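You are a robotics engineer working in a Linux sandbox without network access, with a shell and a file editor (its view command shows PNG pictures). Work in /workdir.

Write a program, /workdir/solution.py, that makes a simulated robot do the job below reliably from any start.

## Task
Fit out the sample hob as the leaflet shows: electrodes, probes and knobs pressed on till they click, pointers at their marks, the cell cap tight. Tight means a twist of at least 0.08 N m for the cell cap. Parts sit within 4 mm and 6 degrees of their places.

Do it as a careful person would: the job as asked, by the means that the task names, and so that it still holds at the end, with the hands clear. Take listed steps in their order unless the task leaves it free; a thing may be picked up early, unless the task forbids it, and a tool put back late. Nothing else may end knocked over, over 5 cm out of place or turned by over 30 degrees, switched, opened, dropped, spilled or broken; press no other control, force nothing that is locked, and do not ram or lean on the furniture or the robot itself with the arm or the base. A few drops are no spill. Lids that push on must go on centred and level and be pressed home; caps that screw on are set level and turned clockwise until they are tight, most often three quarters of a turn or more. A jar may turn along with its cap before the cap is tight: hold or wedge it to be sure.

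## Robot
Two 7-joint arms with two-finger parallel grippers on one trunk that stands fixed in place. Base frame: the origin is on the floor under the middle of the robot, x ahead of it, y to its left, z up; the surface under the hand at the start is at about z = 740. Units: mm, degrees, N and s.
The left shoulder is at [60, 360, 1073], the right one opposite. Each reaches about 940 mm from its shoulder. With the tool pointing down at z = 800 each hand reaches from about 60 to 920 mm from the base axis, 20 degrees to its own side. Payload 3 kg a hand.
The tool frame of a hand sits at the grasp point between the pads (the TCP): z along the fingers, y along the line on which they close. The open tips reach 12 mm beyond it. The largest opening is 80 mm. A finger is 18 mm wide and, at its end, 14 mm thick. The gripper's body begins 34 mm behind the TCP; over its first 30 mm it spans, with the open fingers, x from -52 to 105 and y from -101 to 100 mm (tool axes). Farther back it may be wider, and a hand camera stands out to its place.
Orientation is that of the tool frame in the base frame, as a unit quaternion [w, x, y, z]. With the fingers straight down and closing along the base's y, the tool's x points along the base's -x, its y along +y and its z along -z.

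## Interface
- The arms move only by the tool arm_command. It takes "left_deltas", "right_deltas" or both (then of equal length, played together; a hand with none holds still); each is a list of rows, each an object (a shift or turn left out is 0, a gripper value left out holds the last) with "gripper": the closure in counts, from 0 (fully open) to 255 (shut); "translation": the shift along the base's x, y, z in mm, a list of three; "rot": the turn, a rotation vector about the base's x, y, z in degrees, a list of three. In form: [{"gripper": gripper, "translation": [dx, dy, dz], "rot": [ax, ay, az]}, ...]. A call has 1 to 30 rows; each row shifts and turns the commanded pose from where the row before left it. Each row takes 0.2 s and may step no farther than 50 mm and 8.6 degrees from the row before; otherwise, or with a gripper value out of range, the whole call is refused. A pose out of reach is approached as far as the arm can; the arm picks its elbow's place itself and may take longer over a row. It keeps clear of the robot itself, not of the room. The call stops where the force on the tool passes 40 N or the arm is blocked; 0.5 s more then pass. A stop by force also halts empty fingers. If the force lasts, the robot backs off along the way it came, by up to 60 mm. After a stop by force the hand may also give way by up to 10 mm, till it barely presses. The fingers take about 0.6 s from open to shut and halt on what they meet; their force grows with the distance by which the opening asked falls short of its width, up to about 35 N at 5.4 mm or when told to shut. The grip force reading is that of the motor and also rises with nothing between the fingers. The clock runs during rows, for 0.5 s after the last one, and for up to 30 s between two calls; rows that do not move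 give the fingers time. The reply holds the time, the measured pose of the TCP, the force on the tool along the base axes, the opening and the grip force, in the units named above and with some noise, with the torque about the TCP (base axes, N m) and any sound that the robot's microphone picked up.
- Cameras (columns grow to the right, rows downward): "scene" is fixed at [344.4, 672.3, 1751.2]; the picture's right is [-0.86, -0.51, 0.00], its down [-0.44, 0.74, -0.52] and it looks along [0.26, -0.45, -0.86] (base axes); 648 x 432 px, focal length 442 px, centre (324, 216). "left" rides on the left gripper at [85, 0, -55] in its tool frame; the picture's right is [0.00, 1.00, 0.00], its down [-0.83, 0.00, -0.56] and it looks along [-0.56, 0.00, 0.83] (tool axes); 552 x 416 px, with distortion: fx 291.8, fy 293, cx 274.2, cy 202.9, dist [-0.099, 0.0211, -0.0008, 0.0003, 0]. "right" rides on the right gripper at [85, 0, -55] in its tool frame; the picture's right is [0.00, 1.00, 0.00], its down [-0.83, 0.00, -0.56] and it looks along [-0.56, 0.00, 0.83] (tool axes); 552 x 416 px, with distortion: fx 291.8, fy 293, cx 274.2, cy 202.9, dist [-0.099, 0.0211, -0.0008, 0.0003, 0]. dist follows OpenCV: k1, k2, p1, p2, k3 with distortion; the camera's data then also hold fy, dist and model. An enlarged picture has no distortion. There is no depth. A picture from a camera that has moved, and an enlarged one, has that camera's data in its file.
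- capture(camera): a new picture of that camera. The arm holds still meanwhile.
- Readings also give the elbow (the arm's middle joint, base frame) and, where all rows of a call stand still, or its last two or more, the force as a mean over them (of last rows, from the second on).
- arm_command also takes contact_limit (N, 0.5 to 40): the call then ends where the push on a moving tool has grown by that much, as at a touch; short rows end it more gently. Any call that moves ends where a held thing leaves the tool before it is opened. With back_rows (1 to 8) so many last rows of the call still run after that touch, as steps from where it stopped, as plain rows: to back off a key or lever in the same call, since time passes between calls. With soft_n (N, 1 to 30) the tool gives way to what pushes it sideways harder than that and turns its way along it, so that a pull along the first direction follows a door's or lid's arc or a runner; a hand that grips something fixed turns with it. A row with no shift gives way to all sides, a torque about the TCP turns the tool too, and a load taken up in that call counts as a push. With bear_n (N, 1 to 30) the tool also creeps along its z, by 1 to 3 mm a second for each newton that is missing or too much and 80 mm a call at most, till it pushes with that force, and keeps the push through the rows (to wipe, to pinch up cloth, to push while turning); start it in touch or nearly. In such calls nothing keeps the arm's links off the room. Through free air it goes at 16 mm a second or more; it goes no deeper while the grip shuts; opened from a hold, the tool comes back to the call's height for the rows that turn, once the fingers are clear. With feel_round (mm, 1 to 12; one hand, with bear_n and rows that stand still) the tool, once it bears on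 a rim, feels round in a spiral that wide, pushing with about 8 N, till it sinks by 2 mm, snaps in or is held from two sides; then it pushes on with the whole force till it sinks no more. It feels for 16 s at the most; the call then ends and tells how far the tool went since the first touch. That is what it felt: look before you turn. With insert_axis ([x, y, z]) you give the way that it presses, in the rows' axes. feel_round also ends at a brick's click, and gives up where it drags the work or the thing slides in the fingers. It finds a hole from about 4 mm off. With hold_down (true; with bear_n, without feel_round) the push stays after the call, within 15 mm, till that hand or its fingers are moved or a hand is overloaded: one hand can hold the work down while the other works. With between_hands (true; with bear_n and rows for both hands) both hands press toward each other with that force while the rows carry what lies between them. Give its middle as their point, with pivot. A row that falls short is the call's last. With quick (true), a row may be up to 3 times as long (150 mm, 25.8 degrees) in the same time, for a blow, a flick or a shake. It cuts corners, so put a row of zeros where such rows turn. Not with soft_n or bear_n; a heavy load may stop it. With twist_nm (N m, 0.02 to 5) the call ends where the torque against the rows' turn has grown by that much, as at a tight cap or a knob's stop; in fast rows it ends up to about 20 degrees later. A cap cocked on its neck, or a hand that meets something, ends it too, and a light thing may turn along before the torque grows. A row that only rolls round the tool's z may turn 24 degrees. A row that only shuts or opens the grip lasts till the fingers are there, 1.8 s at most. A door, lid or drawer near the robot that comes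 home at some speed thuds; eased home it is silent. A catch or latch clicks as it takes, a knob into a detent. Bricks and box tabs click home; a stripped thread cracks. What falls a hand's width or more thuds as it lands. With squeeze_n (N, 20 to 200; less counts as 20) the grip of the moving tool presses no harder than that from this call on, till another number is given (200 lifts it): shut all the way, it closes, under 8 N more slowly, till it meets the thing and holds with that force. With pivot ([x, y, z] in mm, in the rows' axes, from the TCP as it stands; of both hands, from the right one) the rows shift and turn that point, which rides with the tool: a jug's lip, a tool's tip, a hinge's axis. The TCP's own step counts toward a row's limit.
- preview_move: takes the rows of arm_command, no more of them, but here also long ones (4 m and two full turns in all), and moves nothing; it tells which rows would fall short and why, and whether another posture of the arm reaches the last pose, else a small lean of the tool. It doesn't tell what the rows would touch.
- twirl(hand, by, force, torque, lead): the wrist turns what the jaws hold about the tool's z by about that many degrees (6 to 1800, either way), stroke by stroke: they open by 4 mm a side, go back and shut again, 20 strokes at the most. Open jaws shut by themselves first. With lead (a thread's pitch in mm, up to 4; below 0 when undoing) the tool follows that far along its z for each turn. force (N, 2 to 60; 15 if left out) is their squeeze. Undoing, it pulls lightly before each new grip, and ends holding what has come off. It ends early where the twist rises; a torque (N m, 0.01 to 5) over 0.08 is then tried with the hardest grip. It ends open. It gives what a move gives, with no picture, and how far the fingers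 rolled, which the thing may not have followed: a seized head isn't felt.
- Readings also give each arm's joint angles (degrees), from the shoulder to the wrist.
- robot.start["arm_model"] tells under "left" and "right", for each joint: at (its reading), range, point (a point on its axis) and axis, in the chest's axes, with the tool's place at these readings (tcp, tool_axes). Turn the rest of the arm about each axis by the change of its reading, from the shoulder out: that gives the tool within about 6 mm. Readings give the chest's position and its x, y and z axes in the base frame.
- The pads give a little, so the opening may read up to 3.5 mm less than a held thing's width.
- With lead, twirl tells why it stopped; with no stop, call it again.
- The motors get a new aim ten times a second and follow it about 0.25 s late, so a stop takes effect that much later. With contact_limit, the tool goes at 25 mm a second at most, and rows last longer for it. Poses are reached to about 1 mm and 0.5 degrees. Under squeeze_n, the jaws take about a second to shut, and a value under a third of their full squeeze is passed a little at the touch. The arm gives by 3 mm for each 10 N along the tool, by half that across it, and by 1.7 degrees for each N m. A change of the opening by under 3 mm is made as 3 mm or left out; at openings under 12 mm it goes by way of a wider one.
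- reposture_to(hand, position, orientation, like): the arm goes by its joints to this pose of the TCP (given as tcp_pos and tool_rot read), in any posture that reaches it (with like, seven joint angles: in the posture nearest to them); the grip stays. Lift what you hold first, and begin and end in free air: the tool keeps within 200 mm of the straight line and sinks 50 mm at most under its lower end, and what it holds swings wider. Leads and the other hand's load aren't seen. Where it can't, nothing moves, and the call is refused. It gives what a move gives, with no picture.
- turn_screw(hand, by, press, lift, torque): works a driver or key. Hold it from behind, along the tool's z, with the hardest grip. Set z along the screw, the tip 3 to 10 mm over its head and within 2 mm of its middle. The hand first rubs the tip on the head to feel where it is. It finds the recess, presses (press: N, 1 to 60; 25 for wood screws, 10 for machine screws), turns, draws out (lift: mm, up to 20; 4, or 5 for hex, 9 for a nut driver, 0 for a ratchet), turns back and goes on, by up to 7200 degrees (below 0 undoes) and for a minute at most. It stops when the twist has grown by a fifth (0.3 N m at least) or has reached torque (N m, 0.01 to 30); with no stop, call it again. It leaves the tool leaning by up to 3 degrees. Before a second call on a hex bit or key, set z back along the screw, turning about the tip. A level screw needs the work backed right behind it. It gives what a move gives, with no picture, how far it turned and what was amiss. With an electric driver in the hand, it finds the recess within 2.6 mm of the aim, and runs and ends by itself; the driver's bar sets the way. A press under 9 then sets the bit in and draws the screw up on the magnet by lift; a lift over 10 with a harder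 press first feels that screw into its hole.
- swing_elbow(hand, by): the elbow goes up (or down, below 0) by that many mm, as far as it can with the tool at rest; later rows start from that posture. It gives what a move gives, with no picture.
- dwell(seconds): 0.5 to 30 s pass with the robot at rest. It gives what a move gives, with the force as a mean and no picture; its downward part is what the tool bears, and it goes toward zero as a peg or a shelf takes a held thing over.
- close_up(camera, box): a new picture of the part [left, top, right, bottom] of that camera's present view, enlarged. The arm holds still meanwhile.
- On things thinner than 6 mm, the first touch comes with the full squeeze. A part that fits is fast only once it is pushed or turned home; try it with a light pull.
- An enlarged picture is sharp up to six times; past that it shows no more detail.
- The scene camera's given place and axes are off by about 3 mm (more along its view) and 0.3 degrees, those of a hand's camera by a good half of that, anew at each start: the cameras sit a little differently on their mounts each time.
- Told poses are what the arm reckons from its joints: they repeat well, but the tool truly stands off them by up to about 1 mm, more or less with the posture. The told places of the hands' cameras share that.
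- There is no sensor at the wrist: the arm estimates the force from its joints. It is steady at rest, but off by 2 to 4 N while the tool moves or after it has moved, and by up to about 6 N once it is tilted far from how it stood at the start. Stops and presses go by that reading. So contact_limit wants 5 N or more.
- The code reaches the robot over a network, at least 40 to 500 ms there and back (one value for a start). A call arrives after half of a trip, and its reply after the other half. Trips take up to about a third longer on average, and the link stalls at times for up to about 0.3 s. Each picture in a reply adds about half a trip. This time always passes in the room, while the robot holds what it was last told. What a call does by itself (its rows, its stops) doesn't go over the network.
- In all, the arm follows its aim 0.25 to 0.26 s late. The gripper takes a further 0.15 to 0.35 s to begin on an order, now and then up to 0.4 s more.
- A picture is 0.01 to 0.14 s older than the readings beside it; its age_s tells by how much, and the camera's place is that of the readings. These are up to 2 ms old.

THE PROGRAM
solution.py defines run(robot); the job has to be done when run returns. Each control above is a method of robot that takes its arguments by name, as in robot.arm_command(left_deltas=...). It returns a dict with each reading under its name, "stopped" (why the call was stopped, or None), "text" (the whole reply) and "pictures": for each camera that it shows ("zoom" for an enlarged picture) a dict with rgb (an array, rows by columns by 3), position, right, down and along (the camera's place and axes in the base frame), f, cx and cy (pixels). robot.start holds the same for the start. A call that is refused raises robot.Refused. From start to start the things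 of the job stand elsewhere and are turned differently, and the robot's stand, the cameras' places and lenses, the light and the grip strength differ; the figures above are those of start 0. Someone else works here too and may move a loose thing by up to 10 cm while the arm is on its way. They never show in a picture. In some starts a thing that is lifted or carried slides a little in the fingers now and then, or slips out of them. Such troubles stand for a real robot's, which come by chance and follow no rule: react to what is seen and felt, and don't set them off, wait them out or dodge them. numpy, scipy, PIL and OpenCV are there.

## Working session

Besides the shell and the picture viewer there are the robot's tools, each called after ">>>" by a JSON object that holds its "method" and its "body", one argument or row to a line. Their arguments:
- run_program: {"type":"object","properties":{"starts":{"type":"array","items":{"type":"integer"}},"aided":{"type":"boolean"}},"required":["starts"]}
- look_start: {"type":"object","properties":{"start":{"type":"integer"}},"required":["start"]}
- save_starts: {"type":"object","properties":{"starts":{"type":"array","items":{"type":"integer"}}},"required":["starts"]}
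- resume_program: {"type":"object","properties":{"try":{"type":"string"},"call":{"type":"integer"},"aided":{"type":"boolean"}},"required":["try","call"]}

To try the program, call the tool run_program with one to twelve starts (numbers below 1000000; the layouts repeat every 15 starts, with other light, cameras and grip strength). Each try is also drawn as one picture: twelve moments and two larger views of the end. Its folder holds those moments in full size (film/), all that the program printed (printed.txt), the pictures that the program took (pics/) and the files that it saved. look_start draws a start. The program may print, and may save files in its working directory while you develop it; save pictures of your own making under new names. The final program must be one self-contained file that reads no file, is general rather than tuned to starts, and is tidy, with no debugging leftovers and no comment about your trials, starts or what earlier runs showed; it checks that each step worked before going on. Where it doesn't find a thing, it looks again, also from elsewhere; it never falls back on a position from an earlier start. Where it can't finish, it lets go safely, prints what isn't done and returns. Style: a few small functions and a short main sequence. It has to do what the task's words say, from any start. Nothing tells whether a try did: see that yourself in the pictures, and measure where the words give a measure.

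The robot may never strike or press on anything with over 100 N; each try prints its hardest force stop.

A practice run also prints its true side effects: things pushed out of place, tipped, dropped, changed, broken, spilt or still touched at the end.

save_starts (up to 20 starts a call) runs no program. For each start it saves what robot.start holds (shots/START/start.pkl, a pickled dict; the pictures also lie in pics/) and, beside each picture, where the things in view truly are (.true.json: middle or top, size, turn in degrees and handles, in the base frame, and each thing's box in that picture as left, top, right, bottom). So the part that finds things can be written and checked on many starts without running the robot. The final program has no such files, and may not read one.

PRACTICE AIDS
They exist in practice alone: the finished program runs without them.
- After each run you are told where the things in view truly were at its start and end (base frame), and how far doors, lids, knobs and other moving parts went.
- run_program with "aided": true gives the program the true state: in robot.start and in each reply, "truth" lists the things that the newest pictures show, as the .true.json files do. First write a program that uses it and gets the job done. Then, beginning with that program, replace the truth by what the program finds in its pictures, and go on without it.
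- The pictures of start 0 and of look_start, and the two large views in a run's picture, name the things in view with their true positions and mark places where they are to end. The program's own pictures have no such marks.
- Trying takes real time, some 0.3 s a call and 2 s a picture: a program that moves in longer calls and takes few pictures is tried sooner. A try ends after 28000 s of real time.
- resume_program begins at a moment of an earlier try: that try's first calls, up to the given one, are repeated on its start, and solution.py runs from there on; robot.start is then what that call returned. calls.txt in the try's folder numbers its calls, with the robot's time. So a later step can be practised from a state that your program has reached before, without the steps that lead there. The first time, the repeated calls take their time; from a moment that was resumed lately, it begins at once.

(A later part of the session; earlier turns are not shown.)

>>> {"method": "run_program", "body": {
  "starts": [158,159,160,161,162,163,164,165,166,167,168,169]
}}

```text
start 158: the program ran to its end; ended at 904 s after 389 calls; force stops 0; side effects: none; picture: runs/043_start158/film.png
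truly, at the start (base frame, mm): drip pan middle [638.0, 447.0, 747.0], turned -99.0 degrees; burner crown middle [846.0, 604.0, 753.0], turned -104.0 degrees; flame ring middle [693.0, 596.0, 746.0], turned -98.0 degrees; centre cap middle [566.0, 258.0, 748.0], turned -89.0 degrees; pan support middle [827.0, 435.0, 769.0], turned -91.0 degrees; knob seal middle [573.0, 608.0, 743.0], turned -89.0 degrees; drip pan middle [627.0, -235.0, 747.0], turned -90.0 degrees; burner crown middle [868.0, -407.0, 753.0], turned -112.0 degrees; flame ring middle [690.0, -371.0, 746.0], turned -93.0 degrees; centre cap middle [596.0, -61.0, 748.0], turned -92.0 degrees; pan support middle [918.0, -238.0, 769.0], turned -88.0 degrees; knob seal middle [593.0, -363.0, 743.0], turned -98.0 degrees; igniter cell middle [588.0, 100.0, 769.0], turned -90.0 degrees; burner electrode middle [588.0, 195.0, 767.0], turned -90.0 degrees; flame probe middle [588.0, 150.0, 767.0], turned -90.0 degrees; pointer knob middle [578.0, 329.0, 751.0], turned -105.0 degrees
truly, at the end (base frame, mm): drip pan middle [810.0, 222.0, 805.0], turned -101.0 degrees; burner crown middle [811.0, 222.0, 816.0], turned -104.0 degrees; flame ring middle [811.0, 223.0, 828.0], turned -98.0 degrees; centre cap middle [811.0, 222.0, 828.0], turned -89.0 degrees; pan support middle [810.0, 223.0, 827.0], turned -90.0 degrees; knob seal middle [685.0, 176.0, 801.0], turned 24.0 degrees; drip pan middle [810.0, -22.0, 805.0], turned -105.0 degrees; burner crown middle [811.0, -21.0, 816.0], turned -92.0 degrees; flame ring middle [810.0, -22.0, 828.0], turned -112.0 degrees; centre cap middle [810.0, -22.0, 828.0], turned -93.0 degrees; pan support middle [811.0, -23.0, 827.0], turned -90.0 degrees; knob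 seal middle [686.0, 25.0, 801.0], turned -84.0 degrees; igniter cell middle [686.0, 100.0, 797.0], turned -110.0 degrees; burner electrode middle [832.0, 222.0, 822.0], turned -90.0 degrees; flame probe middle [789.0, 222.0, 822.0], turned -31.0 degrees; pointer knob middle [685.0, 175.0, 817.0], turned -89.0 degrees
Setback: the right hand's electrode isn't where it was.
The hob is fitted out.

start 159: the program ran to its end; ended at 790 s after 414 calls; force stops 0; side effects: none; picture: runs/043_start159/film.png
truly, at the start (base frame, mm): drip pan middle [621.0, 454.0, 747.0], turned -95.0 degrees; burner crown middle [861.0, 562.0, 753.0], turned -89.0 degrees; flame ring middle [694.0, 610.0, 746.0], turned -84.0 degrees; centre cap middle [568.0, 275.0, 748.0], turned -86.0 degrees; pan support middle [831.0, 424.0, 769.0], turned -90.0 degrees; knob seal middle [578.0, 580.0, 743.0], turned -89.0 degrees; drip pan middle [634.0, -249.0, 747.0], turned -77.0 degrees; burner crown middle [842.0, -409.0, 753.0], turned -64.0 degrees; flame ring middle [701.0, -419.0, 746.0], turned -79.0 degrees; centre cap middle [610.0, -59.0, 748.0], turned -71.0 degrees; pan support middle [861.0, -242.0, 769.0], turned -87.0 degrees; knob seal middle [595.0, -371.0, 743.0], turned -90.0 degrees; igniter cell middle [588.0, 100.0, 769.0], turned -90.0 degrees; burner electrode middle [588.0, 195.0, 767.0], turned -90.0 degrees; flame probe middle [588.0, 150.0, 767.0], turned -90.0 degrees; pointer knob middle [607.0, 332.0, 751.0], turned -87.0 degrees
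truly, at the end (base frame, mm): drip pan middle [809.0, 222.0, 805.0], turned -97.0 degrees; burner crown middle [811.0, 222.0, 816.0], turned -89.0 degrees; flame ring middle [811.0, 223.0, 828.0], turned -89.0 degrees; centre cap middle [810.0, 221.0, 828.0], turned -70.0 degrees; pan support middle [811.0, 222.0, 827.0], turned -90.0 degrees; knob seal middle [686.0, 175.0, 801.0], turned -109.0 degrees; drip pan middle [810.0, -23.0, 805.0], turned -94.0 degrees; burner crown middle [810.0, -21.0, 816.0], turned -59.0 degrees; flame ring middle [811.0, -21.0, 828.0], turned -94.0 degrees; centre cap middle [811.0, -22.0, 828.0], turned -76.0 degrees; pan support middle [811.0, -24.0, 827.0], turned -90.0 degrees; igniter cell middle [686.0, 100.0, 797.0], turned -80.0 degrees; burner electrode middle [832.0, 222.0, 822.0], turned -90.0 degrees; flame probe middle [789.0, 222.0, 822.0], turned -50.0 degrees; pointer knob middle [685.0, 175.0, 817.0], turned -90.0 degrees; burner electrode middle [832.0, -22.0, 822.0], turned -85.0 degrees
Setback: the fingers didn't close on the left hand's centre cap.
Setback: stopped in row 5 (right hand): the held thing left the tool; the commanded pose is now the measured one.
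The hob is fitted out.

start 160: the program ran to its end; ended at 737 s after 395 calls; force stops 0; side effects: none; picture: runs/043_start160/film.png
truly, at the start (base frame, mm): drip pan middle [642.0, 450.0, 747.0], turned -87.0 degrees; burner crown middle [854.0, 636.0, 753.0], turned -79.0 degrees; flame ring middle [703.0, 594.0, 746.0], turned -101.0 degrees; centre cap middle [614.0, 260.0, 748.0], turned -87.0 degrees; pan support middle [835.0, 416.0, 769.0], turned -91.0 degrees; knob seal middle [613.0, 571.0, 743.0], turned -87.0 degrees; drip pan middle [678.0, -242.0, 747.0], turned -87.0 degrees; burner crown middle [884.0, -430.0, 753.0], turned -76.0 degrees; flame ring middle [690.0, -384.0, 746.0], turned -97.0 degrees; centre cap middle [561.0, -58.0, 748.0], turned -118.0 degrees; pan support middle [859.0, -239.0, 769.0], turned -80.0 degrees; knob seal middle [587.0, -418.0, 743.0], turned -96.0 degrees; igniter cell middle [588.0, 100.0, 769.0], turned -90.0 degrees; burner electrode middle [588.0, 195.0, 767.0], turned -90.0 degrees; flame probe middle [588.0, 150.0, 767.0], turned -90.0 degrees; pointer knob middle [554.0, 299.0, 751.0], turned -90.0 degrees
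truly, at the end (base frame, mm): drip pan middle [810.0, 223.0, 805.0], turned -92.0 degrees; burner crown middle [810.0, 222.0, 816.0], turned -80.0 degrees; flame ring middle [810.0, 223.0, 828.0], turned -113.0 degrees; centre cap middle [809.0, 222.0, 828.0], turned -87.0 degrees; pan support middle [808.0, 223.0, 827.0], turned -90.0 degrees; knob seal middle [686.0, 175.0, 801.0], turned -102.0 degrees; drip pan middle [809.0, -21.0, 805.0], turned -86.0 degrees; burner crown middle [810.0, -22.0, 816.0], turned -76.0 degrees; flame ring middle [809.0, -23.0, 828.0], turned -123.0 degrees; centre cap middle [811.0, -22.0, 828.0], turned -117.0 degrees; pan support middle [810.0, -23.0, 827.0], turned -90.0 degrees; knob seal middle [684.0, 25.0, 801.0], turned -96.0 degrees; igniter cell middle [684.0, 100.0, 797.0], turned -80.0 degrees; burner electrode middle [832.0, 222.0, 822.0], turned -90.0 degrees; flame probe middle [789.0, 222.0, 822.0], turned -50.0 degrees; pointer knob middle [685.0, 175.0, 817.0], turned -88.0 degrees
Setback: the fingers met something above the right hand's drip pan.
The hob is fitted out.

start 161: the program ran to its end; ended at 660 s after 360 calls; force stops 0; side effects: none; picture: runs/043_start161/film.png
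truly, at the start (base frame, mm): drip pan middle [643.0, 436.0, 747.0], turned -90.0 degrees; burner crown middle [821.0, 599.0, 753.0], turned -100.0 degrees; flame ring middle [685.0, 585.0, 746.0], turned -100.0 degrees; centre cap middle [582.0, 271.0, 748.0], turned -82.0 degrees; pan support middle [825.0, 428.0, 769.0], turned -96.0 degrees; knob seal middle [590.0, 590.0, 743.0], turned -110.0 degrees; drip pan middle [625.0, -249.0, 747.0], turned -83.0 degrees; burner crown middle [844.0, -394.0, 753.0], turned -91.0 degrees; flame ring middle [687.0, -404.0, 746.0], turned -93.0 degrees; centre cap middle [553.0, -61.0, 748.0], turned -84.0 degrees; pan support middle [823.0, -227.0, 769.0], turned -85.0 degrees; knob seal middle [585.0, -413.0, 743.0], turned -72.0 degrees; igniter cell middle [588.0, 100.0, 769.0], turned -90.0 degrees; burner electrode middle [588.0, 195.0, 767.0], turned -90.0 degrees; flame probe middle [588.0, 150.0, 767.0], turned -90.0 degrees; pointer knob middle [605.0, 323.0, 751.0], turned -96.0 degrees
truly, at the end (base frame, mm): drip pan middle [810.0, 222.0, 805.0], turned -90.0 degrees; burner crown middle [810.0, 222.0, 816.0], turned -100.0 degrees; flame ring middle [809.0, 222.0, 828.0], turned -120.0 degrees; centre cap middle [810.0, 221.0, 828.0], turned -82.0 degrees; pan support middle [809.0, 221.0, 827.0], turned -89.0 degrees; knob seal middle [685.0, 176.0, 801.0], turned -133.0 degrees; drip pan middle [810.0, -23.0, 805.0], turned -99.0 degrees; burner crown middle [810.0, -22.0, 816.0], turned -87.0 degrees; flame ring middle [809.0, -22.0, 828.0], turned -112.0 degrees; centre cap middle [810.0, -22.0, 828.0], turned -84.0 degrees; pan support middle [810.0, -23.0, 827.0], turned -90.0 degrees; knob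 seal middle [685.0, 26.0, 801.0], turned -67.0 degrees; igniter cell middle [685.0, 99.0, 797.0], turned -90.0 degrees; burner electrode middle [832.0, 222.0, 822.0], turned -90.0 degrees; flame probe middle [789.0, 222.0, 822.0], turned -50.0 degrees; pointer knob middle [685.0, 175.0, 817.0], turned -90.0 degrees
The hob is fitted out.

start 162: the program ran to its end; ended at 747 s after 388 calls; force stops 0; side effects: none; picture: runs/043_start162/film.png
truly, at the start (base frame, mm): drip pan middle [645.0, 430.0, 747.0], turned -90.0 degrees; burner crown middle [868.0, 605.0, 753.0], turned -95.0 degrees; flame ring middle [696.0, 619.0, 746.0], turned -109.0 degrees; centre cap middle [565.0, 259.0, 748.0], turned -75.0 degrees; pan support middle [819.0, 428.0, 769.0], turned -86.0 degrees; knob seal middle [571.0, 559.0, 743.0], turned -84.0 degrees; drip pan middle [645.0, -230.0, 747.0], turned -90.0 degrees; burner crown middle [835.0, -404.0, 753.0], turned -113.0 degrees; flame ring middle [709.0, -376.0, 746.0], turned -102.0 degrees; centre cap middle [604.0, -76.0, 748.0], turned -106.0 degrees; pan support middle [870.0, -230.0, 769.0], turned -79.0 degrees; knob seal middle [580.0, -408.0, 743.0], turned -96.0 degrees; igniter cell middle [588.0, 100.0, 769.0], turned -90.0 degrees; burner electrode middle [588.0, 195.0, 767.0], turned -90.0 degrees; flame probe middle [588.0, 150.0, 767.0], turned -90.0 degrees; pointer knob middle [583.0, 315.0, 751.0], turned -90.0 degrees
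truly, at the end (base frame, mm): drip pan middle [811.0, 222.0, 805.0], turned -90.0 degrees; burner crown middle [810.0, 221.0, 816.0], turned -94.0 degrees; flame ring middle [810.0, 222.0, 828.0], turned -107.0 degrees; centre cap middle [810.0, 221.0, 828.0], turned -74.0 degrees; pan support middle [810.0, 222.0, 827.0], turned -90.0 degrees; knob seal middle [686.0, 175.0, 801.0], turned 7.0 degrees; drip pan middle [810.0, -22.0, 805.0], turned -114.0 degrees; burner crown middle [810.0, -22.0, 816.0], turned -92.0 degrees; flame ring middle [810.0, -21.0, 828.0], turned -103.0 degrees; centre cap middle [810.0, -22.0, 828.0], turned -113.0 degrees; pan support middle [811.0, -23.0, 827.0], turned 0.0 degrees; knob seal middle [685.0, 25.0, 801.0], turned -96.0 degrees; igniter cell middle [686.0, 99.0, 797.0], turned -69.0 degrees; burner electrode middle [832.0, 222.0, 822.0], turned -80.0 degrees; flame probe middle [789.0, 222.0, 822.0], turned -55.0 degrees; pointer knob middle [685.0, 175.0, 817.0], turned -89.0 degrees
Setback: stopped in row 2 (left hand): the held thing left the tool; the commanded pose is now the measured one.
The hob is fitted out.

start 163: the program ran to its end; ended at 707 s after 372 calls; force stops 0; side effects: none; picture: runs/043_start163/film.png
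truly, at the start (base frame, mm): drip pan middle [645.0, 430.0, 747.0], turned -90.0 degrees; burner crown middle [871.0, 607.0, 753.0], turned -93.0 degrees; flame ring middle [696.0, 577.0, 746.0], turned -86.0 degrees; centre cap middle [604.0, 261.0, 748.0], turned -91.0 degrees; pan support middle [817.0, 428.0, 769.0], turned -95.0 degrees; knob seal middle [583.0, 565.0, 743.0], turned -71.0 degrees; drip pan middle [677.0, -235.0, 747.0], turned -90.0 degrees; burner crown middle [851.0, -417.0, 753.0], turned -74.0 degrees; flame ring middle [707.0, -381.0, 746.0], turned -84.0 degrees; centre cap middle [587.0, -70.0, 748.0], turned -101.0 degrees; pan support middle [868.0, -240.0, 769.0], turned -87.0 degrees; knob seal middle [563.0, -404.0, 743.0], turned -94.0 degrees; igniter cell middle [588.0, 100.0, 769.0], turned -90.0 degrees; burner electrode middle [588.0, 195.0, 767.0], turned -90.0 degrees; flame probe middle [588.0, 150.0, 767.0], turned -90.0 degrees; pointer knob middle [612.0, 309.0, 751.0], turned -90.0 degrees
truly, at the end (base frame, mm): drip pan middle [810.0, 223.0, 805.0], turned -91.0 degrees; burner crown middle [810.0, 222.0, 816.0], turned -93.0 degrees; flame ring middle [810.0, 221.0, 828.0], turned -117.0 degrees; centre cap middle [811.0, 222.0, 828.0], turned -92.0 degrees; pan support middle [810.0, 221.0, 827.0], turned -89.0 degrees; knob seal middle [685.0, 175.0, 801.0], turned 22.0 degrees; drip pan middle [810.0, -22.0, 805.0], turned -110.0 degrees; burner crown middle [810.0, -22.0, 816.0], turned -69.0 degrees; flame ring middle [810.0, -21.0, 828.0], turned -108.0 degrees; centre cap middle [811.0, -22.0, 828.0], turned -95.0 degrees; pan support middle [810.0, -22.0, 827.0], turned -90.0 degrees; knob seal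 middle [684.0, 25.0, 801.0], turned -94.0 degrees; igniter cell middle [685.0, 100.0, 797.0], turned -80.0 degrees; burner electrode middle [832.0, 222.0, 822.0], turned -90.0 degrees; flame probe middle [789.0, 222.0, 822.0], turned -52.0 degrees; pointer knob middle [685.0, 175.0, 817.0], turned -90.0 degrees
The hob is fitted out.

start 164: the program ran to its end; ended at 777 s after 387 calls; force stops 0; side effects: none; picture: runs/043_start164/film.png
truly, at the start (base frame, mm): drip pan middle [649.0, 434.0, 747.0], turned -90.0 degrees; burner crown middle [867.0, 606.0, 753.0], turned -83.0 degrees; flame ring middle [680.0, 591.0, 746.0], turned -85.0 degrees; centre cap middle [618.0, 274.0, 748.0], turned -81.0 degrees; pan support middle [830.0, 435.0, 769.0], turned -90.0 degrees; knob seal middle [572.0, 548.0, 743.0], turned -87.0 degrees; drip pan middle [643.0, -243.0, 747.0], turned -96.0 degrees; burner crown middle [852.0, -426.0, 753.0], turned -102.0 degrees; flame ring middle [694.0, -419.0, 746.0], turned -85.0 degrees; centre cap middle [584.0, -66.0, 748.0], turned -60.0 degrees; pan support middle [820.0, -219.0, 769.0], turned -88.0 degrees; knob seal middle [584.0, -377.0, 743.0], turned -120.0 degrees; igniter cell middle [588.0, 100.0, 769.0], turned -90.0 degrees; burner electrode middle [588.0, 195.0, 767.0], turned -90.0 degrees; flame probe middle [588.0, 150.0, 767.0], turned -90.0 degrees; pointer knob middle [584.0, 323.0, 751.0], turned -91.0 degrees
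truly, at the end (base frame, mm): drip pan middle [810.0, 224.0, 805.0], turned -90.0 degrees; burner crown middle [809.0, 222.0, 816.0], turned -83.0 degrees; flame ring middle [809.0, 222.0, 828.0], turned -85.0 degrees; centre cap middle [810.0, 222.0, 828.0], turned -81.0 degrees; pan support middle [810.0, 224.0, 827.0], turned -90.0 degrees; knob seal middle [685.0, 176.0, 801.0], turned -102.0 degrees; drip pan middle [810.0, -24.0, 805.0], turned -116.0 degrees; burner crown middle [810.0, -22.0, 816.0], turned -97.0 degrees; flame ring middle [809.0, -22.0, 828.0], turned -109.0 degrees; centre cap middle [810.0, -22.0, 828.0], turned -60.0 degrees; pan support middle [810.0, -24.0, 827.0], turned -90.0 degrees; knob seal middle [685.0, 24.0, 801.0], turned -114.0 degrees; igniter cell middle [685.0, 100.0, 797.0], turned -93.0 degrees; burner electrode middle [832.0, 222.0, 822.0], turned -90.0 degrees; flame probe middle [789.0, 222.0, 822.0], turned -50.0 degrees; pointer knob middle [685.0, 175.0, 817.0], turned -90.0 degrees
Setback: stopped in row 9 (right hand): the held thing left the tool; the commanded pose is now the measured one.
The hob is fitted out.

start 165: the program ran to its end; ended at 791 s after 409 calls; force stops 0; side effects: none; picture: runs/043_start165/film.png
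truly, at the start (base frame, mm): drip pan middle [618.0, 442.0, 747.0], turned -95.0 degrees; burner crown middle [826.0, 608.0, 753.0], turned -99.0 degrees; flame ring middle [700.0, 588.0, 746.0], turned -80.0 degrees; centre cap middle [567.0, 276.0, 748.0], turned -73.0 degrees; pan support middle [821.0, 422.0, 769.0], turned -89.0 degrees; knob seal middle [577.0, 565.0, 743.0], turned -80.0 degrees; drip pan middle [619.0, -253.0, 747.0], turned -89.0 degrees; burner crown middle [820.0, -385.0, 753.0], turned -118.0 degrees; flame ring middle [687.0, -418.0, 746.0], turned -102.0 degrees; centre cap middle [583.0, -77.0, 748.0], turned -71.0 degrees; pan support middle [865.0, -225.0, 769.0], turned -86.0 degrees; knob seal middle [589.0, -390.0, 743.0], turned -106.0 degrees; igniter cell middle [588.0, 100.0, 769.0], turned -90.0 degrees; burner electrode middle [588.0, 195.0, 767.0], turned -90.0 degrees; flame probe middle [588.0, 150.0, 767.0], turned -90.0 degrees; pointer knob middle [588.0, 328.0, 751.0], turned -90.0 degrees
truly, at the end (base frame, mm): drip pan middle [809.0, 223.0, 805.0], turned -99.0 degrees; burner crown middle [811.0, 222.0, 816.0], turned -98.0 degrees; flame ring middle [811.0, 222.0, 828.0], turned -91.0 degrees; centre cap middle [810.0, 222.0, 828.0], turned -73.0 degrees; pan support middle [809.0, 223.0, 827.0], turned -90.0 degrees; knob seal middle [685.0, 176.0, 801.0], turned 22.0 degrees; drip pan middle [810.0, -21.0, 805.0], turned -86.0 degrees; burner crown middle [810.0, -22.0, 816.0], turned -98.0 degrees; flame ring middle [809.0, -22.0, 828.0], turned -120.0 degrees; centre cap middle [810.0, -22.0, 828.0], turned -77.0 degrees; pan support middle [809.0, -22.0, 827.0], turned -90.0 degrees; knob seal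 middle [686.0, 25.0, 801.0], turned -113.0 degrees; igniter cell middle [686.0, 100.0, 797.0], turned -110.0 degrees; burner electrode middle [831.0, 222.0, 822.0], turned -80.0 degrees; flame probe middle [789.0, 222.0, 822.0], turned -56.0 degrees; pointer knob middle [685.0, 175.0, 817.0], turned -90.0 degrees
Setback: stopped in row 2 (right hand): the held thing left the tool; the commanded pose is now the measured one.
Setback: the fingers didn't close on the right hand's drip pan.
The hob is fitted out.

start 166: the program ran to its end; ended at 871 s after 453 calls; force stops 0; side effects: none; picture: runs/043_start166/film.png
truly, at the start (base frame, mm): drip pan middle [632.0, 445.0, 747.0], turned -93.0 degrees; burner crown middle [844.0, 590.0, 753.0], turned -70.0 degrees; flame ring middle [707.0, 625.0, 746.0], turned -88.0 degrees; centre cap middle [576.0, 262.0, 748.0], turned -59.0 degrees; pan support middle [830.0, 435.0, 769.0], turned -90.0 degrees; knob seal middle [610.0, 593.0, 743.0], turned -99.0 degrees; drip pan middle [679.0, -258.0, 747.0], turned -89.0 degrees; burner crown middle [846.0, -406.0, 753.0], turned -54.0 degrees; flame ring middle [688.0, -402.0, 746.0], turned -81.0 degrees; centre cap middle [568.0, -64.0, 748.0], turned -69.0 degrees; pan support middle [858.0, -228.0, 769.0], turned -100.0 degrees; knob seal middle [593.0, -411.0, 743.0], turned -96.0 degrees; igniter cell middle [588.0, 100.0, 769.0], turned -90.0 degrees; burner electrode middle [588.0, 195.0, 767.0], turned -90.0 degrees; flame probe middle [588.0, 150.0, 767.0], turned -90.0 degrees; pointer knob middle [569.0, 327.0, 751.0], turned -99.0 degrees
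truly, at the end (base frame, mm): drip pan middle [809.0, 223.0, 805.0], turned -95.0 degrees; burner crown middle [811.0, 221.0, 816.0], turned -70.0 degrees; flame ring middle [811.0, 221.0, 828.0], turned -119.0 degrees; centre cap middle [810.0, 221.0, 828.0], turned -59.0 degrees; pan support middle [810.0, 223.0, 827.0], turned -90.0 degrees; knob seal middle [684.0, 175.0, 801.0], turned -88.0 degrees; drip pan middle [811.0, -23.0, 805.0], turned -94.0 degrees; burner crown middle [810.0, -23.0, 816.0], turned -48.0 degrees; flame ring middle [810.0, -23.0, 828.0], turned -106.0 degrees; centre cap middle [811.0, -22.0, 828.0], turned -74.0 degrees; pan support middle [811.0, -24.0, 827.0], turned -90.0 degrees; burner electrode middle [831.0, 222.0, 822.0], turned -90.0 degrees; flame probe middle [789.0, 222.0, 822.0], turned -50.0 degrees; pointer knob middle [685.0, 175.0, 817.0], turned -89.0 degrees; burner electrode middle [831.0, -22.0, 822.0], turned -85.0 degrees; flame probe middle [789.0, -22.0, 822.0], turned -120.0 degrees
Setback: the fingers didn't close on the left hand's knob seal.
Setback: stopped in row 10 (right hand): the held thing left the tool; the commanded pose is now the measured one.
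The hob is fitted out.

start 167: the program ran to its end; ended at 685 s after 374 calls; force stops 0; side effects: none; picture: runs/043_start167/film.png
truly, at the start (base frame, mm): drip pan middle [641.0, 436.0, 747.0], turned -86.0 degrees; burner crown middle [865.0, 623.0, 753.0], turned -120.0 degrees; flame ring middle [702.0, 585.0, 746.0], turned -76.0 degrees; centre cap middle [597.0, 275.0, 748.0], turned -122.0 degrees; pan support middle [830.0, 422.0, 769.0], turned -88.0 degrees; knob seal middle [568.0, 552.0, 743.0], turned -82.0 degrees; drip pan middle [648.0, -247.0, 747.0], turned -81.0 degrees; burner crown middle [872.0, -410.0, 753.0], turned -103.0 degrees; flame ring middle [708.0, -410.0, 746.0], turned -92.0 degrees; centre cap middle [561.0, -73.0, 748.0], turned -69.0 degrees; pan support middle [844.0, -233.0, 769.0], turned -96.0 degrees; knob seal middle [597.0, -373.0, 743.0], turned -53.0 degrees; igniter cell middle [588.0, 100.0, 769.0], turned -90.0 degrees; burner electrode middle [588.0, 195.0, 767.0], turned -90.0 degrees; flame probe middle [588.0, 150.0, 767.0], turned -90.0 degrees; pointer knob middle [588.0, 328.0, 751.0], turned -90.0 degrees
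truly, at the end (base frame, mm): drip pan middle [810.0, 223.0, 805.0], turned -83.0 degrees; burner crown middle [810.0, 222.0, 816.0], turned -120.0 degrees; flame ring middle [811.0, 222.0, 828.0], turned -76.0 degrees; centre cap middle [810.0, 223.0, 828.0], turned -122.0 degrees; pan support middle [809.0, 222.0, 827.0], turned -90.0 degrees; knob seal middle [685.0, 175.0, 801.0], turned 8.0 degrees; drip pan middle [810.0, -23.0, 805.0], turned -99.0 degrees; burner crown middle [810.0, -22.0, 816.0], turned -98.0 degrees; flame ring middle [811.0, -23.0, 828.0], turned -118.0 degrees; centre cap middle [811.0, -22.0, 828.0], turned -34.0 degrees; pan support middle [811.0, -24.0, 827.0], turned -90.0 degrees; knob seal middle [685.0, 24.0, 801.0], turned -54.0 degrees; igniter cell middle [686.0, 100.0, 797.0], turned -110.0 degrees; burner electrode middle [832.0, 222.0, 822.0], turned -90.0 degrees; flame probe middle [789.0, 222.0, 822.0], turned -51.0 degrees; pointer knob middle [685.0, 175.0, 817.0], turned -90.0 degrees
The hob is fitted out.

start 168: the program ran to its end; ended at 804 s after 432 calls; force stops 0; side effects: none; picture: runs/043_start168/film.png
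truly, at the start (base frame, mm): drip pan middle [623.0, 443.0, 747.0], turned -100.0 degrees; burner crown middle [902.0, 621.0, 753.0], turned -60.0 degrees; flame ring middle [689.0, 623.0, 746.0], turned -82.0 degrees; centre cap middle [599.0, 277.0, 748.0], turned -100.0 degrees; pan support middle [821.0, 427.0, 769.0], turned -89.0 degrees; knob seal middle [569.0, 588.0, 743.0], turned -78.0 degrees; drip pan middle [624.0, -245.0, 747.0], turned -100.0 degrees; burner crown middle [874.0, -424.0, 753.0], turned -78.0 degrees; flame ring middle [704.0, -410.0, 746.0], turned -109.0 degrees; centre cap middle [602.0, -60.0, 748.0], turned -72.0 degrees; pan support middle [845.0, -232.0, 769.0], turned -91.0 degrees; knob seal middle [587.0, -375.0, 743.0], turned -54.0 degrees; igniter cell middle [588.0, 100.0, 769.0], turned -90.0 degrees; burner electrode middle [588.0, 195.0, 767.0], turned -90.0 degrees; flame probe middle [588.0, 150.0, 767.0], turned -90.0 degrees; pointer knob middle [595.0, 328.0, 751.0], turned -90.0 degrees
truly, at the end (base frame, mm): drip pan middle [810.0, 222.0, 805.0], turned -104.0 degrees; burner crown middle [811.0, 222.0, 816.0], turned -60.0 degrees; flame ring middle [811.0, 222.0, 828.0], turned -82.0 degrees; centre cap middle [810.0, 221.0, 828.0], turned -100.0 degrees; pan support middle [810.0, 222.0, 827.0], turned -90.0 degrees; knob seal middle [685.0, 176.0, 801.0], turned -21.0 degrees; drip pan middle [809.0, -22.0, 805.0], turned -116.0 degrees; burner crown middle [810.0, -21.0, 816.0], turned -57.0 degrees; flame ring middle [809.0, -21.0, 828.0], turned -134.0 degrees; centre cap middle [810.0, -22.0, 828.0], turned -77.0 degrees; pan support middle [809.0, -23.0, 827.0], turned -90.0 degrees; burner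 electrode middle [832.0, 222.0, 822.0], turned -80.0 degrees; flame probe middle [789.0, 222.0, 822.0], turned -53.0 degrees; pointer knob middle [685.0, 175.0, 817.0], turned -90.0 degrees
Setback: stopped in row 1 (left hand): the held thing left the tool; the commanded pose is now the measured one.
Setback: stopped in row 2 (right hand): the held thing left the tool; the commanded pose is now the measured one.
Setback: stopped in row 7 (left hand): the held thing left the tool; the commanded pose is now the measured one.
The hob is fitted out.

start 169: the program ran to its end; ended at 655 s after 360 calls; force stops 0; side effects: none; picture: runs/043_start169/film.png
truly, at the start (base frame, mm): drip pan middle [614.0, 432.0, 747.0], turned -92.0 degrees; burner crown middle [862.0, 616.0, 753.0], turned -66.0 degrees; flame ring middle [702.0, 589.0, 746.0], turned -99.0 degrees; centre cap middle [562.0, 260.0, 748.0], turned -69.0 degrees; pan support middle [818.0, 436.0, 769.0], turned -92.0 degrees; knob seal middle [593.0, 611.0, 743.0], turned -121.0 degrees; drip pan middle [651.0, -248.0, 747.0], turned -98.0 degrees; burner crown middle [832.0, -393.0, 753.0], turned -83.0 degrees; flame ring middle [706.0, -417.0, 746.0], turned -79.0 degrees; centre cap middle [564.0, -59.0, 748.0], turned -82.0 degrees; pan support middle [846.0, -237.0, 769.0], turned -84.0 degrees; knob seal middle [586.0, -409.0, 743.0], turned -84.0 degrees; igniter cell middle [588.0, 100.0, 769.0], turned -90.0 degrees; burner electrode middle [588.0, 195.0, 767.0], turned -90.0 degrees; flame probe middle [588.0, 150.0, 767.0], turned -90.0 degrees; pointer knob middle [593.0, 316.0, 751.0], turned -99.0 degrees
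truly, at the end (base frame, mm): drip pan middle [809.0, 223.0, 805.0], turned -92.0 degrees; burner crown middle [810.0, 222.0, 816.0], turned -66.0 degrees; flame ring middle [810.0, 223.0, 828.0], turned -98.0 degrees; centre cap middle [810.0, 221.0, 828.0], turned -69.0 degrees; pan support middle [810.0, 222.0, 827.0], turned -90.0 degrees; knob seal middle [685.0, 175.0, 801.0], turned -29.0 degrees; drip pan middle [810.0, -24.0, 805.0], turned -117.0 degrees; burner crown middle [811.0, -22.0, 816.0], turned -78.0 degrees; flame ring middle [811.0, -23.0, 828.0], turned -104.0 degrees; centre cap middle [810.0, -22.0, 828.0], turned -87.0 degrees; pan support middle [811.0, -24.0, 827.0], turned -90.0 degrees; knob seal middle [685.0, 24.0, 801.0], turned -83.0 degrees; igniter cell middle [686.0, 99.0, 797.0], turned -110.0 degrees; burner electrode middle [832.0, 222.0, 822.0], turned -90.0 degrees; flame probe middle [789.0, 222.0, 822.0], turned -50.0 degrees; pointer knob middle [685.0, 175.0, 817.0], turned -90.0 degrees
The hob is fitted out.
```

```bash
cd /workdir && ls runs/043_start158 runs/043_start158/film runs/043_start158/pics | head -50; head -5 runs/043_start158/calls.txt | cut -c1-250; for d in runs/043_start*; do echo "$d $(grep -c snap $d/calls.txt) $(grep -c twirl $d/calls.txt)"; done
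```

```text
runs/043_start158:
calls.txt
film
film.png
pics
printed.txt
solution.py

runs/043_start158/film:
00_0s.png
01_36s.png
02_62s.png
03_106s.png
04_138s.png
05_176s.png
06_222s.png
07_310s.png
08_397s.png
09_553s.png
10_687s.png
11_904s.png

runs/043_start158/pics:
000_left.json
000_left.png
000_right.json
000_right.png
000_scene.json
000_scene.png
004_right.json
004_right.png
007_left.json
007_left.png
009_left.json
009_left.png
013_zoom.json
013_zoom.png
016_zoom.json
016_zoom.png
018_zoom.json
018_zoom.png
024_zoom.json
024_zoom.png
027_zoom.json
027_zoom.png
031_zoom.json
031_zoom.png
033_zoom.json
033_zoom.png
036_zoom.json
1 2.7 s arm_command
2 9.3 s arm_command
3 9.7 s capture
4 17.1 s arm_command
5 17.5 s capture
runs/043_start158 0 1
runs/043_start159 0 1
runs/043_start160 0 1
runs/043_start161 0 1
runs/043_start162 0 1
runs/043_start163 0 1
runs/043_start164 0 1
runs/043_start165 0 1
runs/043_start166 0 1
runs/043_start167 0 1
runs/043_start168 0 1
runs/043_start169 0 1
```

View /workdir/runs/043_start158/film.png

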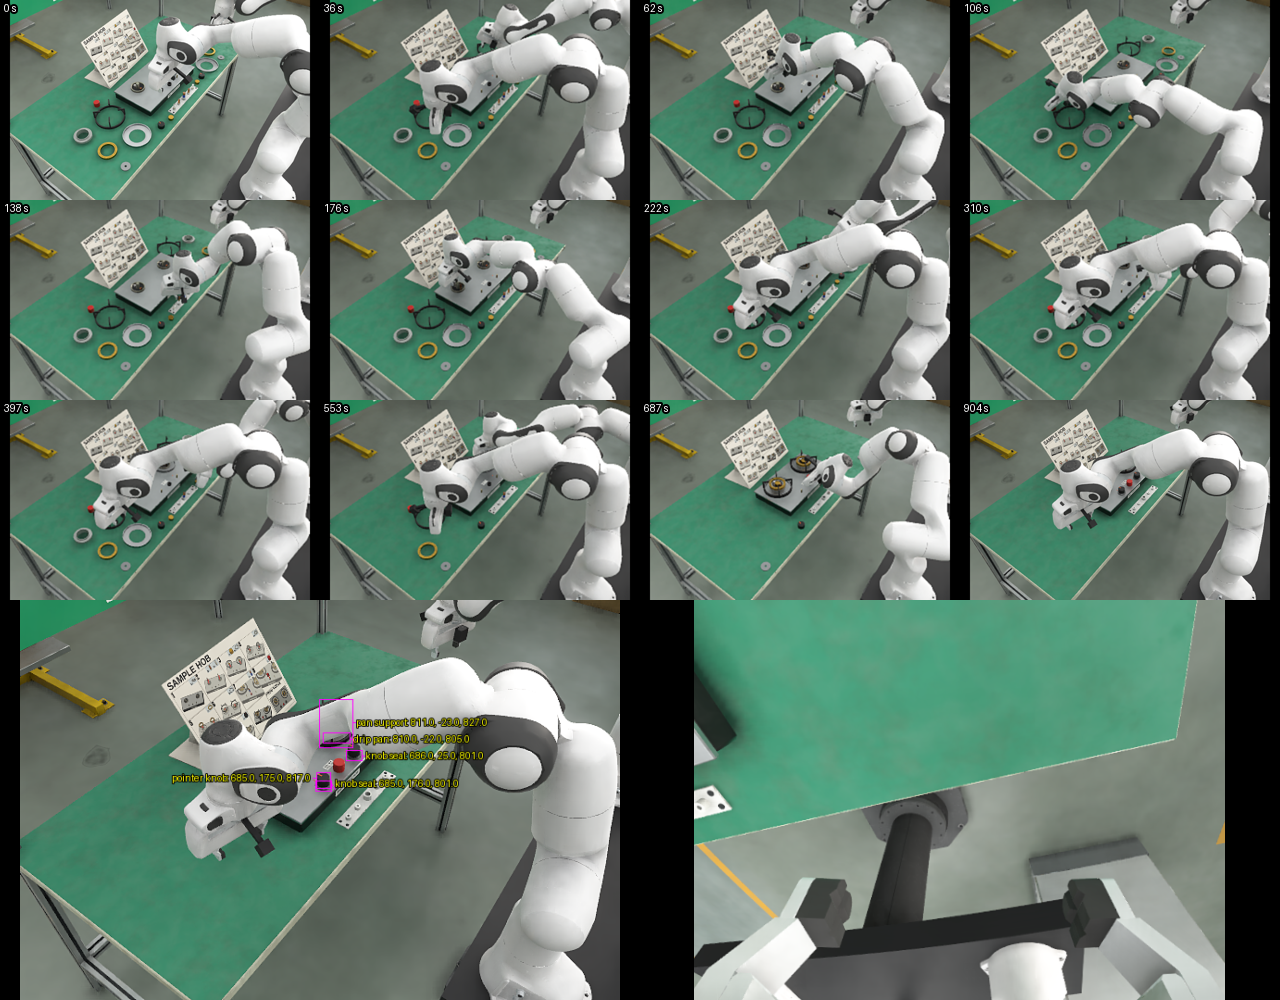

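```bash
cd /workdir && cat > mont2.py <<'E'
import sys,glob,os
from PIL import Image, ImageDraw
def montage(files,cols,s,out='m.png'):
    ims=[Image.open(f).convert('RGB') for f in files]
    w,h=int(552*s),int(416*s)
    M=Image.new('RGB',(cols*w,((len(ims)+cols-1)//cols)*h))
    for i,(im,f) in enumerate(zip(ims,files)):
        im=im.resize((w,h),Image.LANCZOS); d=ImageDraw.Draw(im)
        t=f.split('/')[1][-3:]+' '+os.path.basename(f)[:-4]
        d.rectangle([0,0,7*len(t),11],fill='black'); d.text((1,0),t,fill='yellow')
        M.paste(im,((i%cols)*w,(i//cols)*h))
    M.save(out)
if __name__=='__main__':
    d,a,b=sys.argv[1],int(sys.argv[2]),int(sys.argv[3])
    fs=[f for f in sorted(glob.glob(f'runs/{d}/pics/*.png')) if a<=int(os.path.basename(f)[:3])<=b]
    montage(fs,int(sys.argv[4]),float(sys.argv[5]))
E
ls runs/043_start158/pics/*.png | xargs -n1 basename | tr '\n' ' ' | cut -c1-900; echo; sed -n 60,135p runs/043_start158/calls.txt | awk '{printf "%s:%s:%s ", $1,$2,$4}' | sed 's/arm_command/a/g'; python mont2.py 043_start158 72 125 4 .55
```

```text
000_left.png 000_right.png 000_scene.png 004_right.png 007_left.png 009_left.png 013_zoom.png 016_zoom.png 018_zoom.png 024_zoom.png 027_zoom.png 031_zoom.png 033_zoom.png 036_zoom.png 041_zoom.png 044_zoom.png 046_zoom.png 054_zoom.png 059_zoom.png 062_zoom.png 073_zoom.png 088_zoom.png 103_zoom.png 118_zoom.png 126_right.png 129_zoom.png 131_zoom.png 134_right.png 137_zoom.png 139_zoom.png 142_zoom.png 144_zoom.png 147_zoom.png 149_zoom.png 152_zoom.png 165_zoom.png 169_zoom.png 172_zoom.png 179_zoom.png 181_zoom.png 186_zoom.png 189_zoom.png 195_zoom.png 199_zoom.png 203_zoom.png 206_zoom.png 213_zoom.png 215_zoom.png 219_zoom.png 222_zoom.png 229_zoom.png 231_zoom.png 235_zoom.png 238_zoom.png 245_zoom.png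 248_zoom.png 252_zoom.png 255_zoom.png 262_zoom.png 264_zoom.png 268_zoom.png 271_zoom.png 278_zoom.png 281_zoom.png 285_zoom.png 288_zoom.png 295_zoom.png 297_zoom.png 301_zoom.pn

60:137.9:a 61:141.1:a 62:142.2:a 63:145.3:a 64:149.8:a 65:151.3:a 66:152.5:a 67:155.8:a 68:156.2:close_up 69:158.5:a 70:160.6:a 71:162.0:a 72:163.2:a 73:166.8:a 74:167.8:a 75:171.2:a 76:174.5:a 77:176.3:a 78:177.6:a 79:181.1:a 80:184.7:a 81:185.1:close_up 82:187.3:a 83:189.3:a 84:190.8:a 85:192.0:a 86:195.0:a 87:196.1:a 88:199.2:a 89:204.2:a 90:205.4:a 91:206.7:a 92:210.4:a 93:210.8:close_up 94:212.5:a 95:213.9:a 96:215.0:a 97:216.4:a 98:217.5:a 99:219.0:a 100:221.4:a 101:221.7:capture 102:225.7:a 103:226.0:close_up 104:230.2:a 105:230.6:close_up 106:245.4:a 107:245.8:capture 108:261.3:a 109:261.6:close_up 110:265.8:a 111:266.2:close_up 112:280.8:a 113:281.1:close_up 114:285.3:a 115:285.7:close_up 116:309.9:a 117:310.2:close_up 118:314.4:a 119:314.8:close_up 120:337.3:a 121:337.7:close_up 122:339.8:a 123:341.9:a 124:343.3:a 125:344.6:a 126:348.4:a 127:349.4:a 128:352.8:a 129:356.4:a 130:357.9:a 131:359.3:a 132:362.9:a 133:363.3:close_up 134:365.8:a 135:367.4:a 
```

View /workdir/m.png

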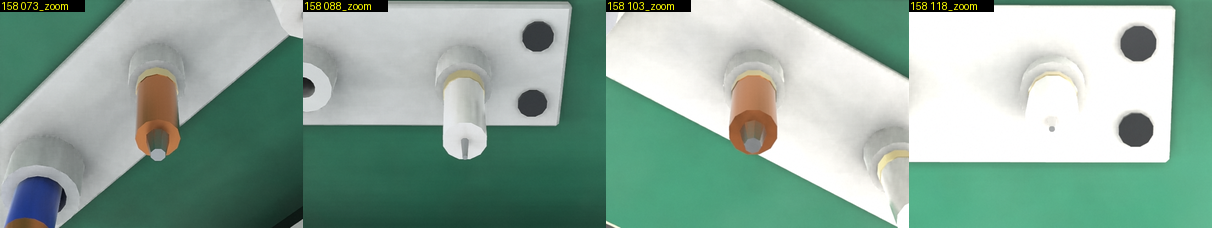

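```bash
cd /workdir && python mont2.py 043_start158 118 180 4 .55
```

```text
(no output)
```

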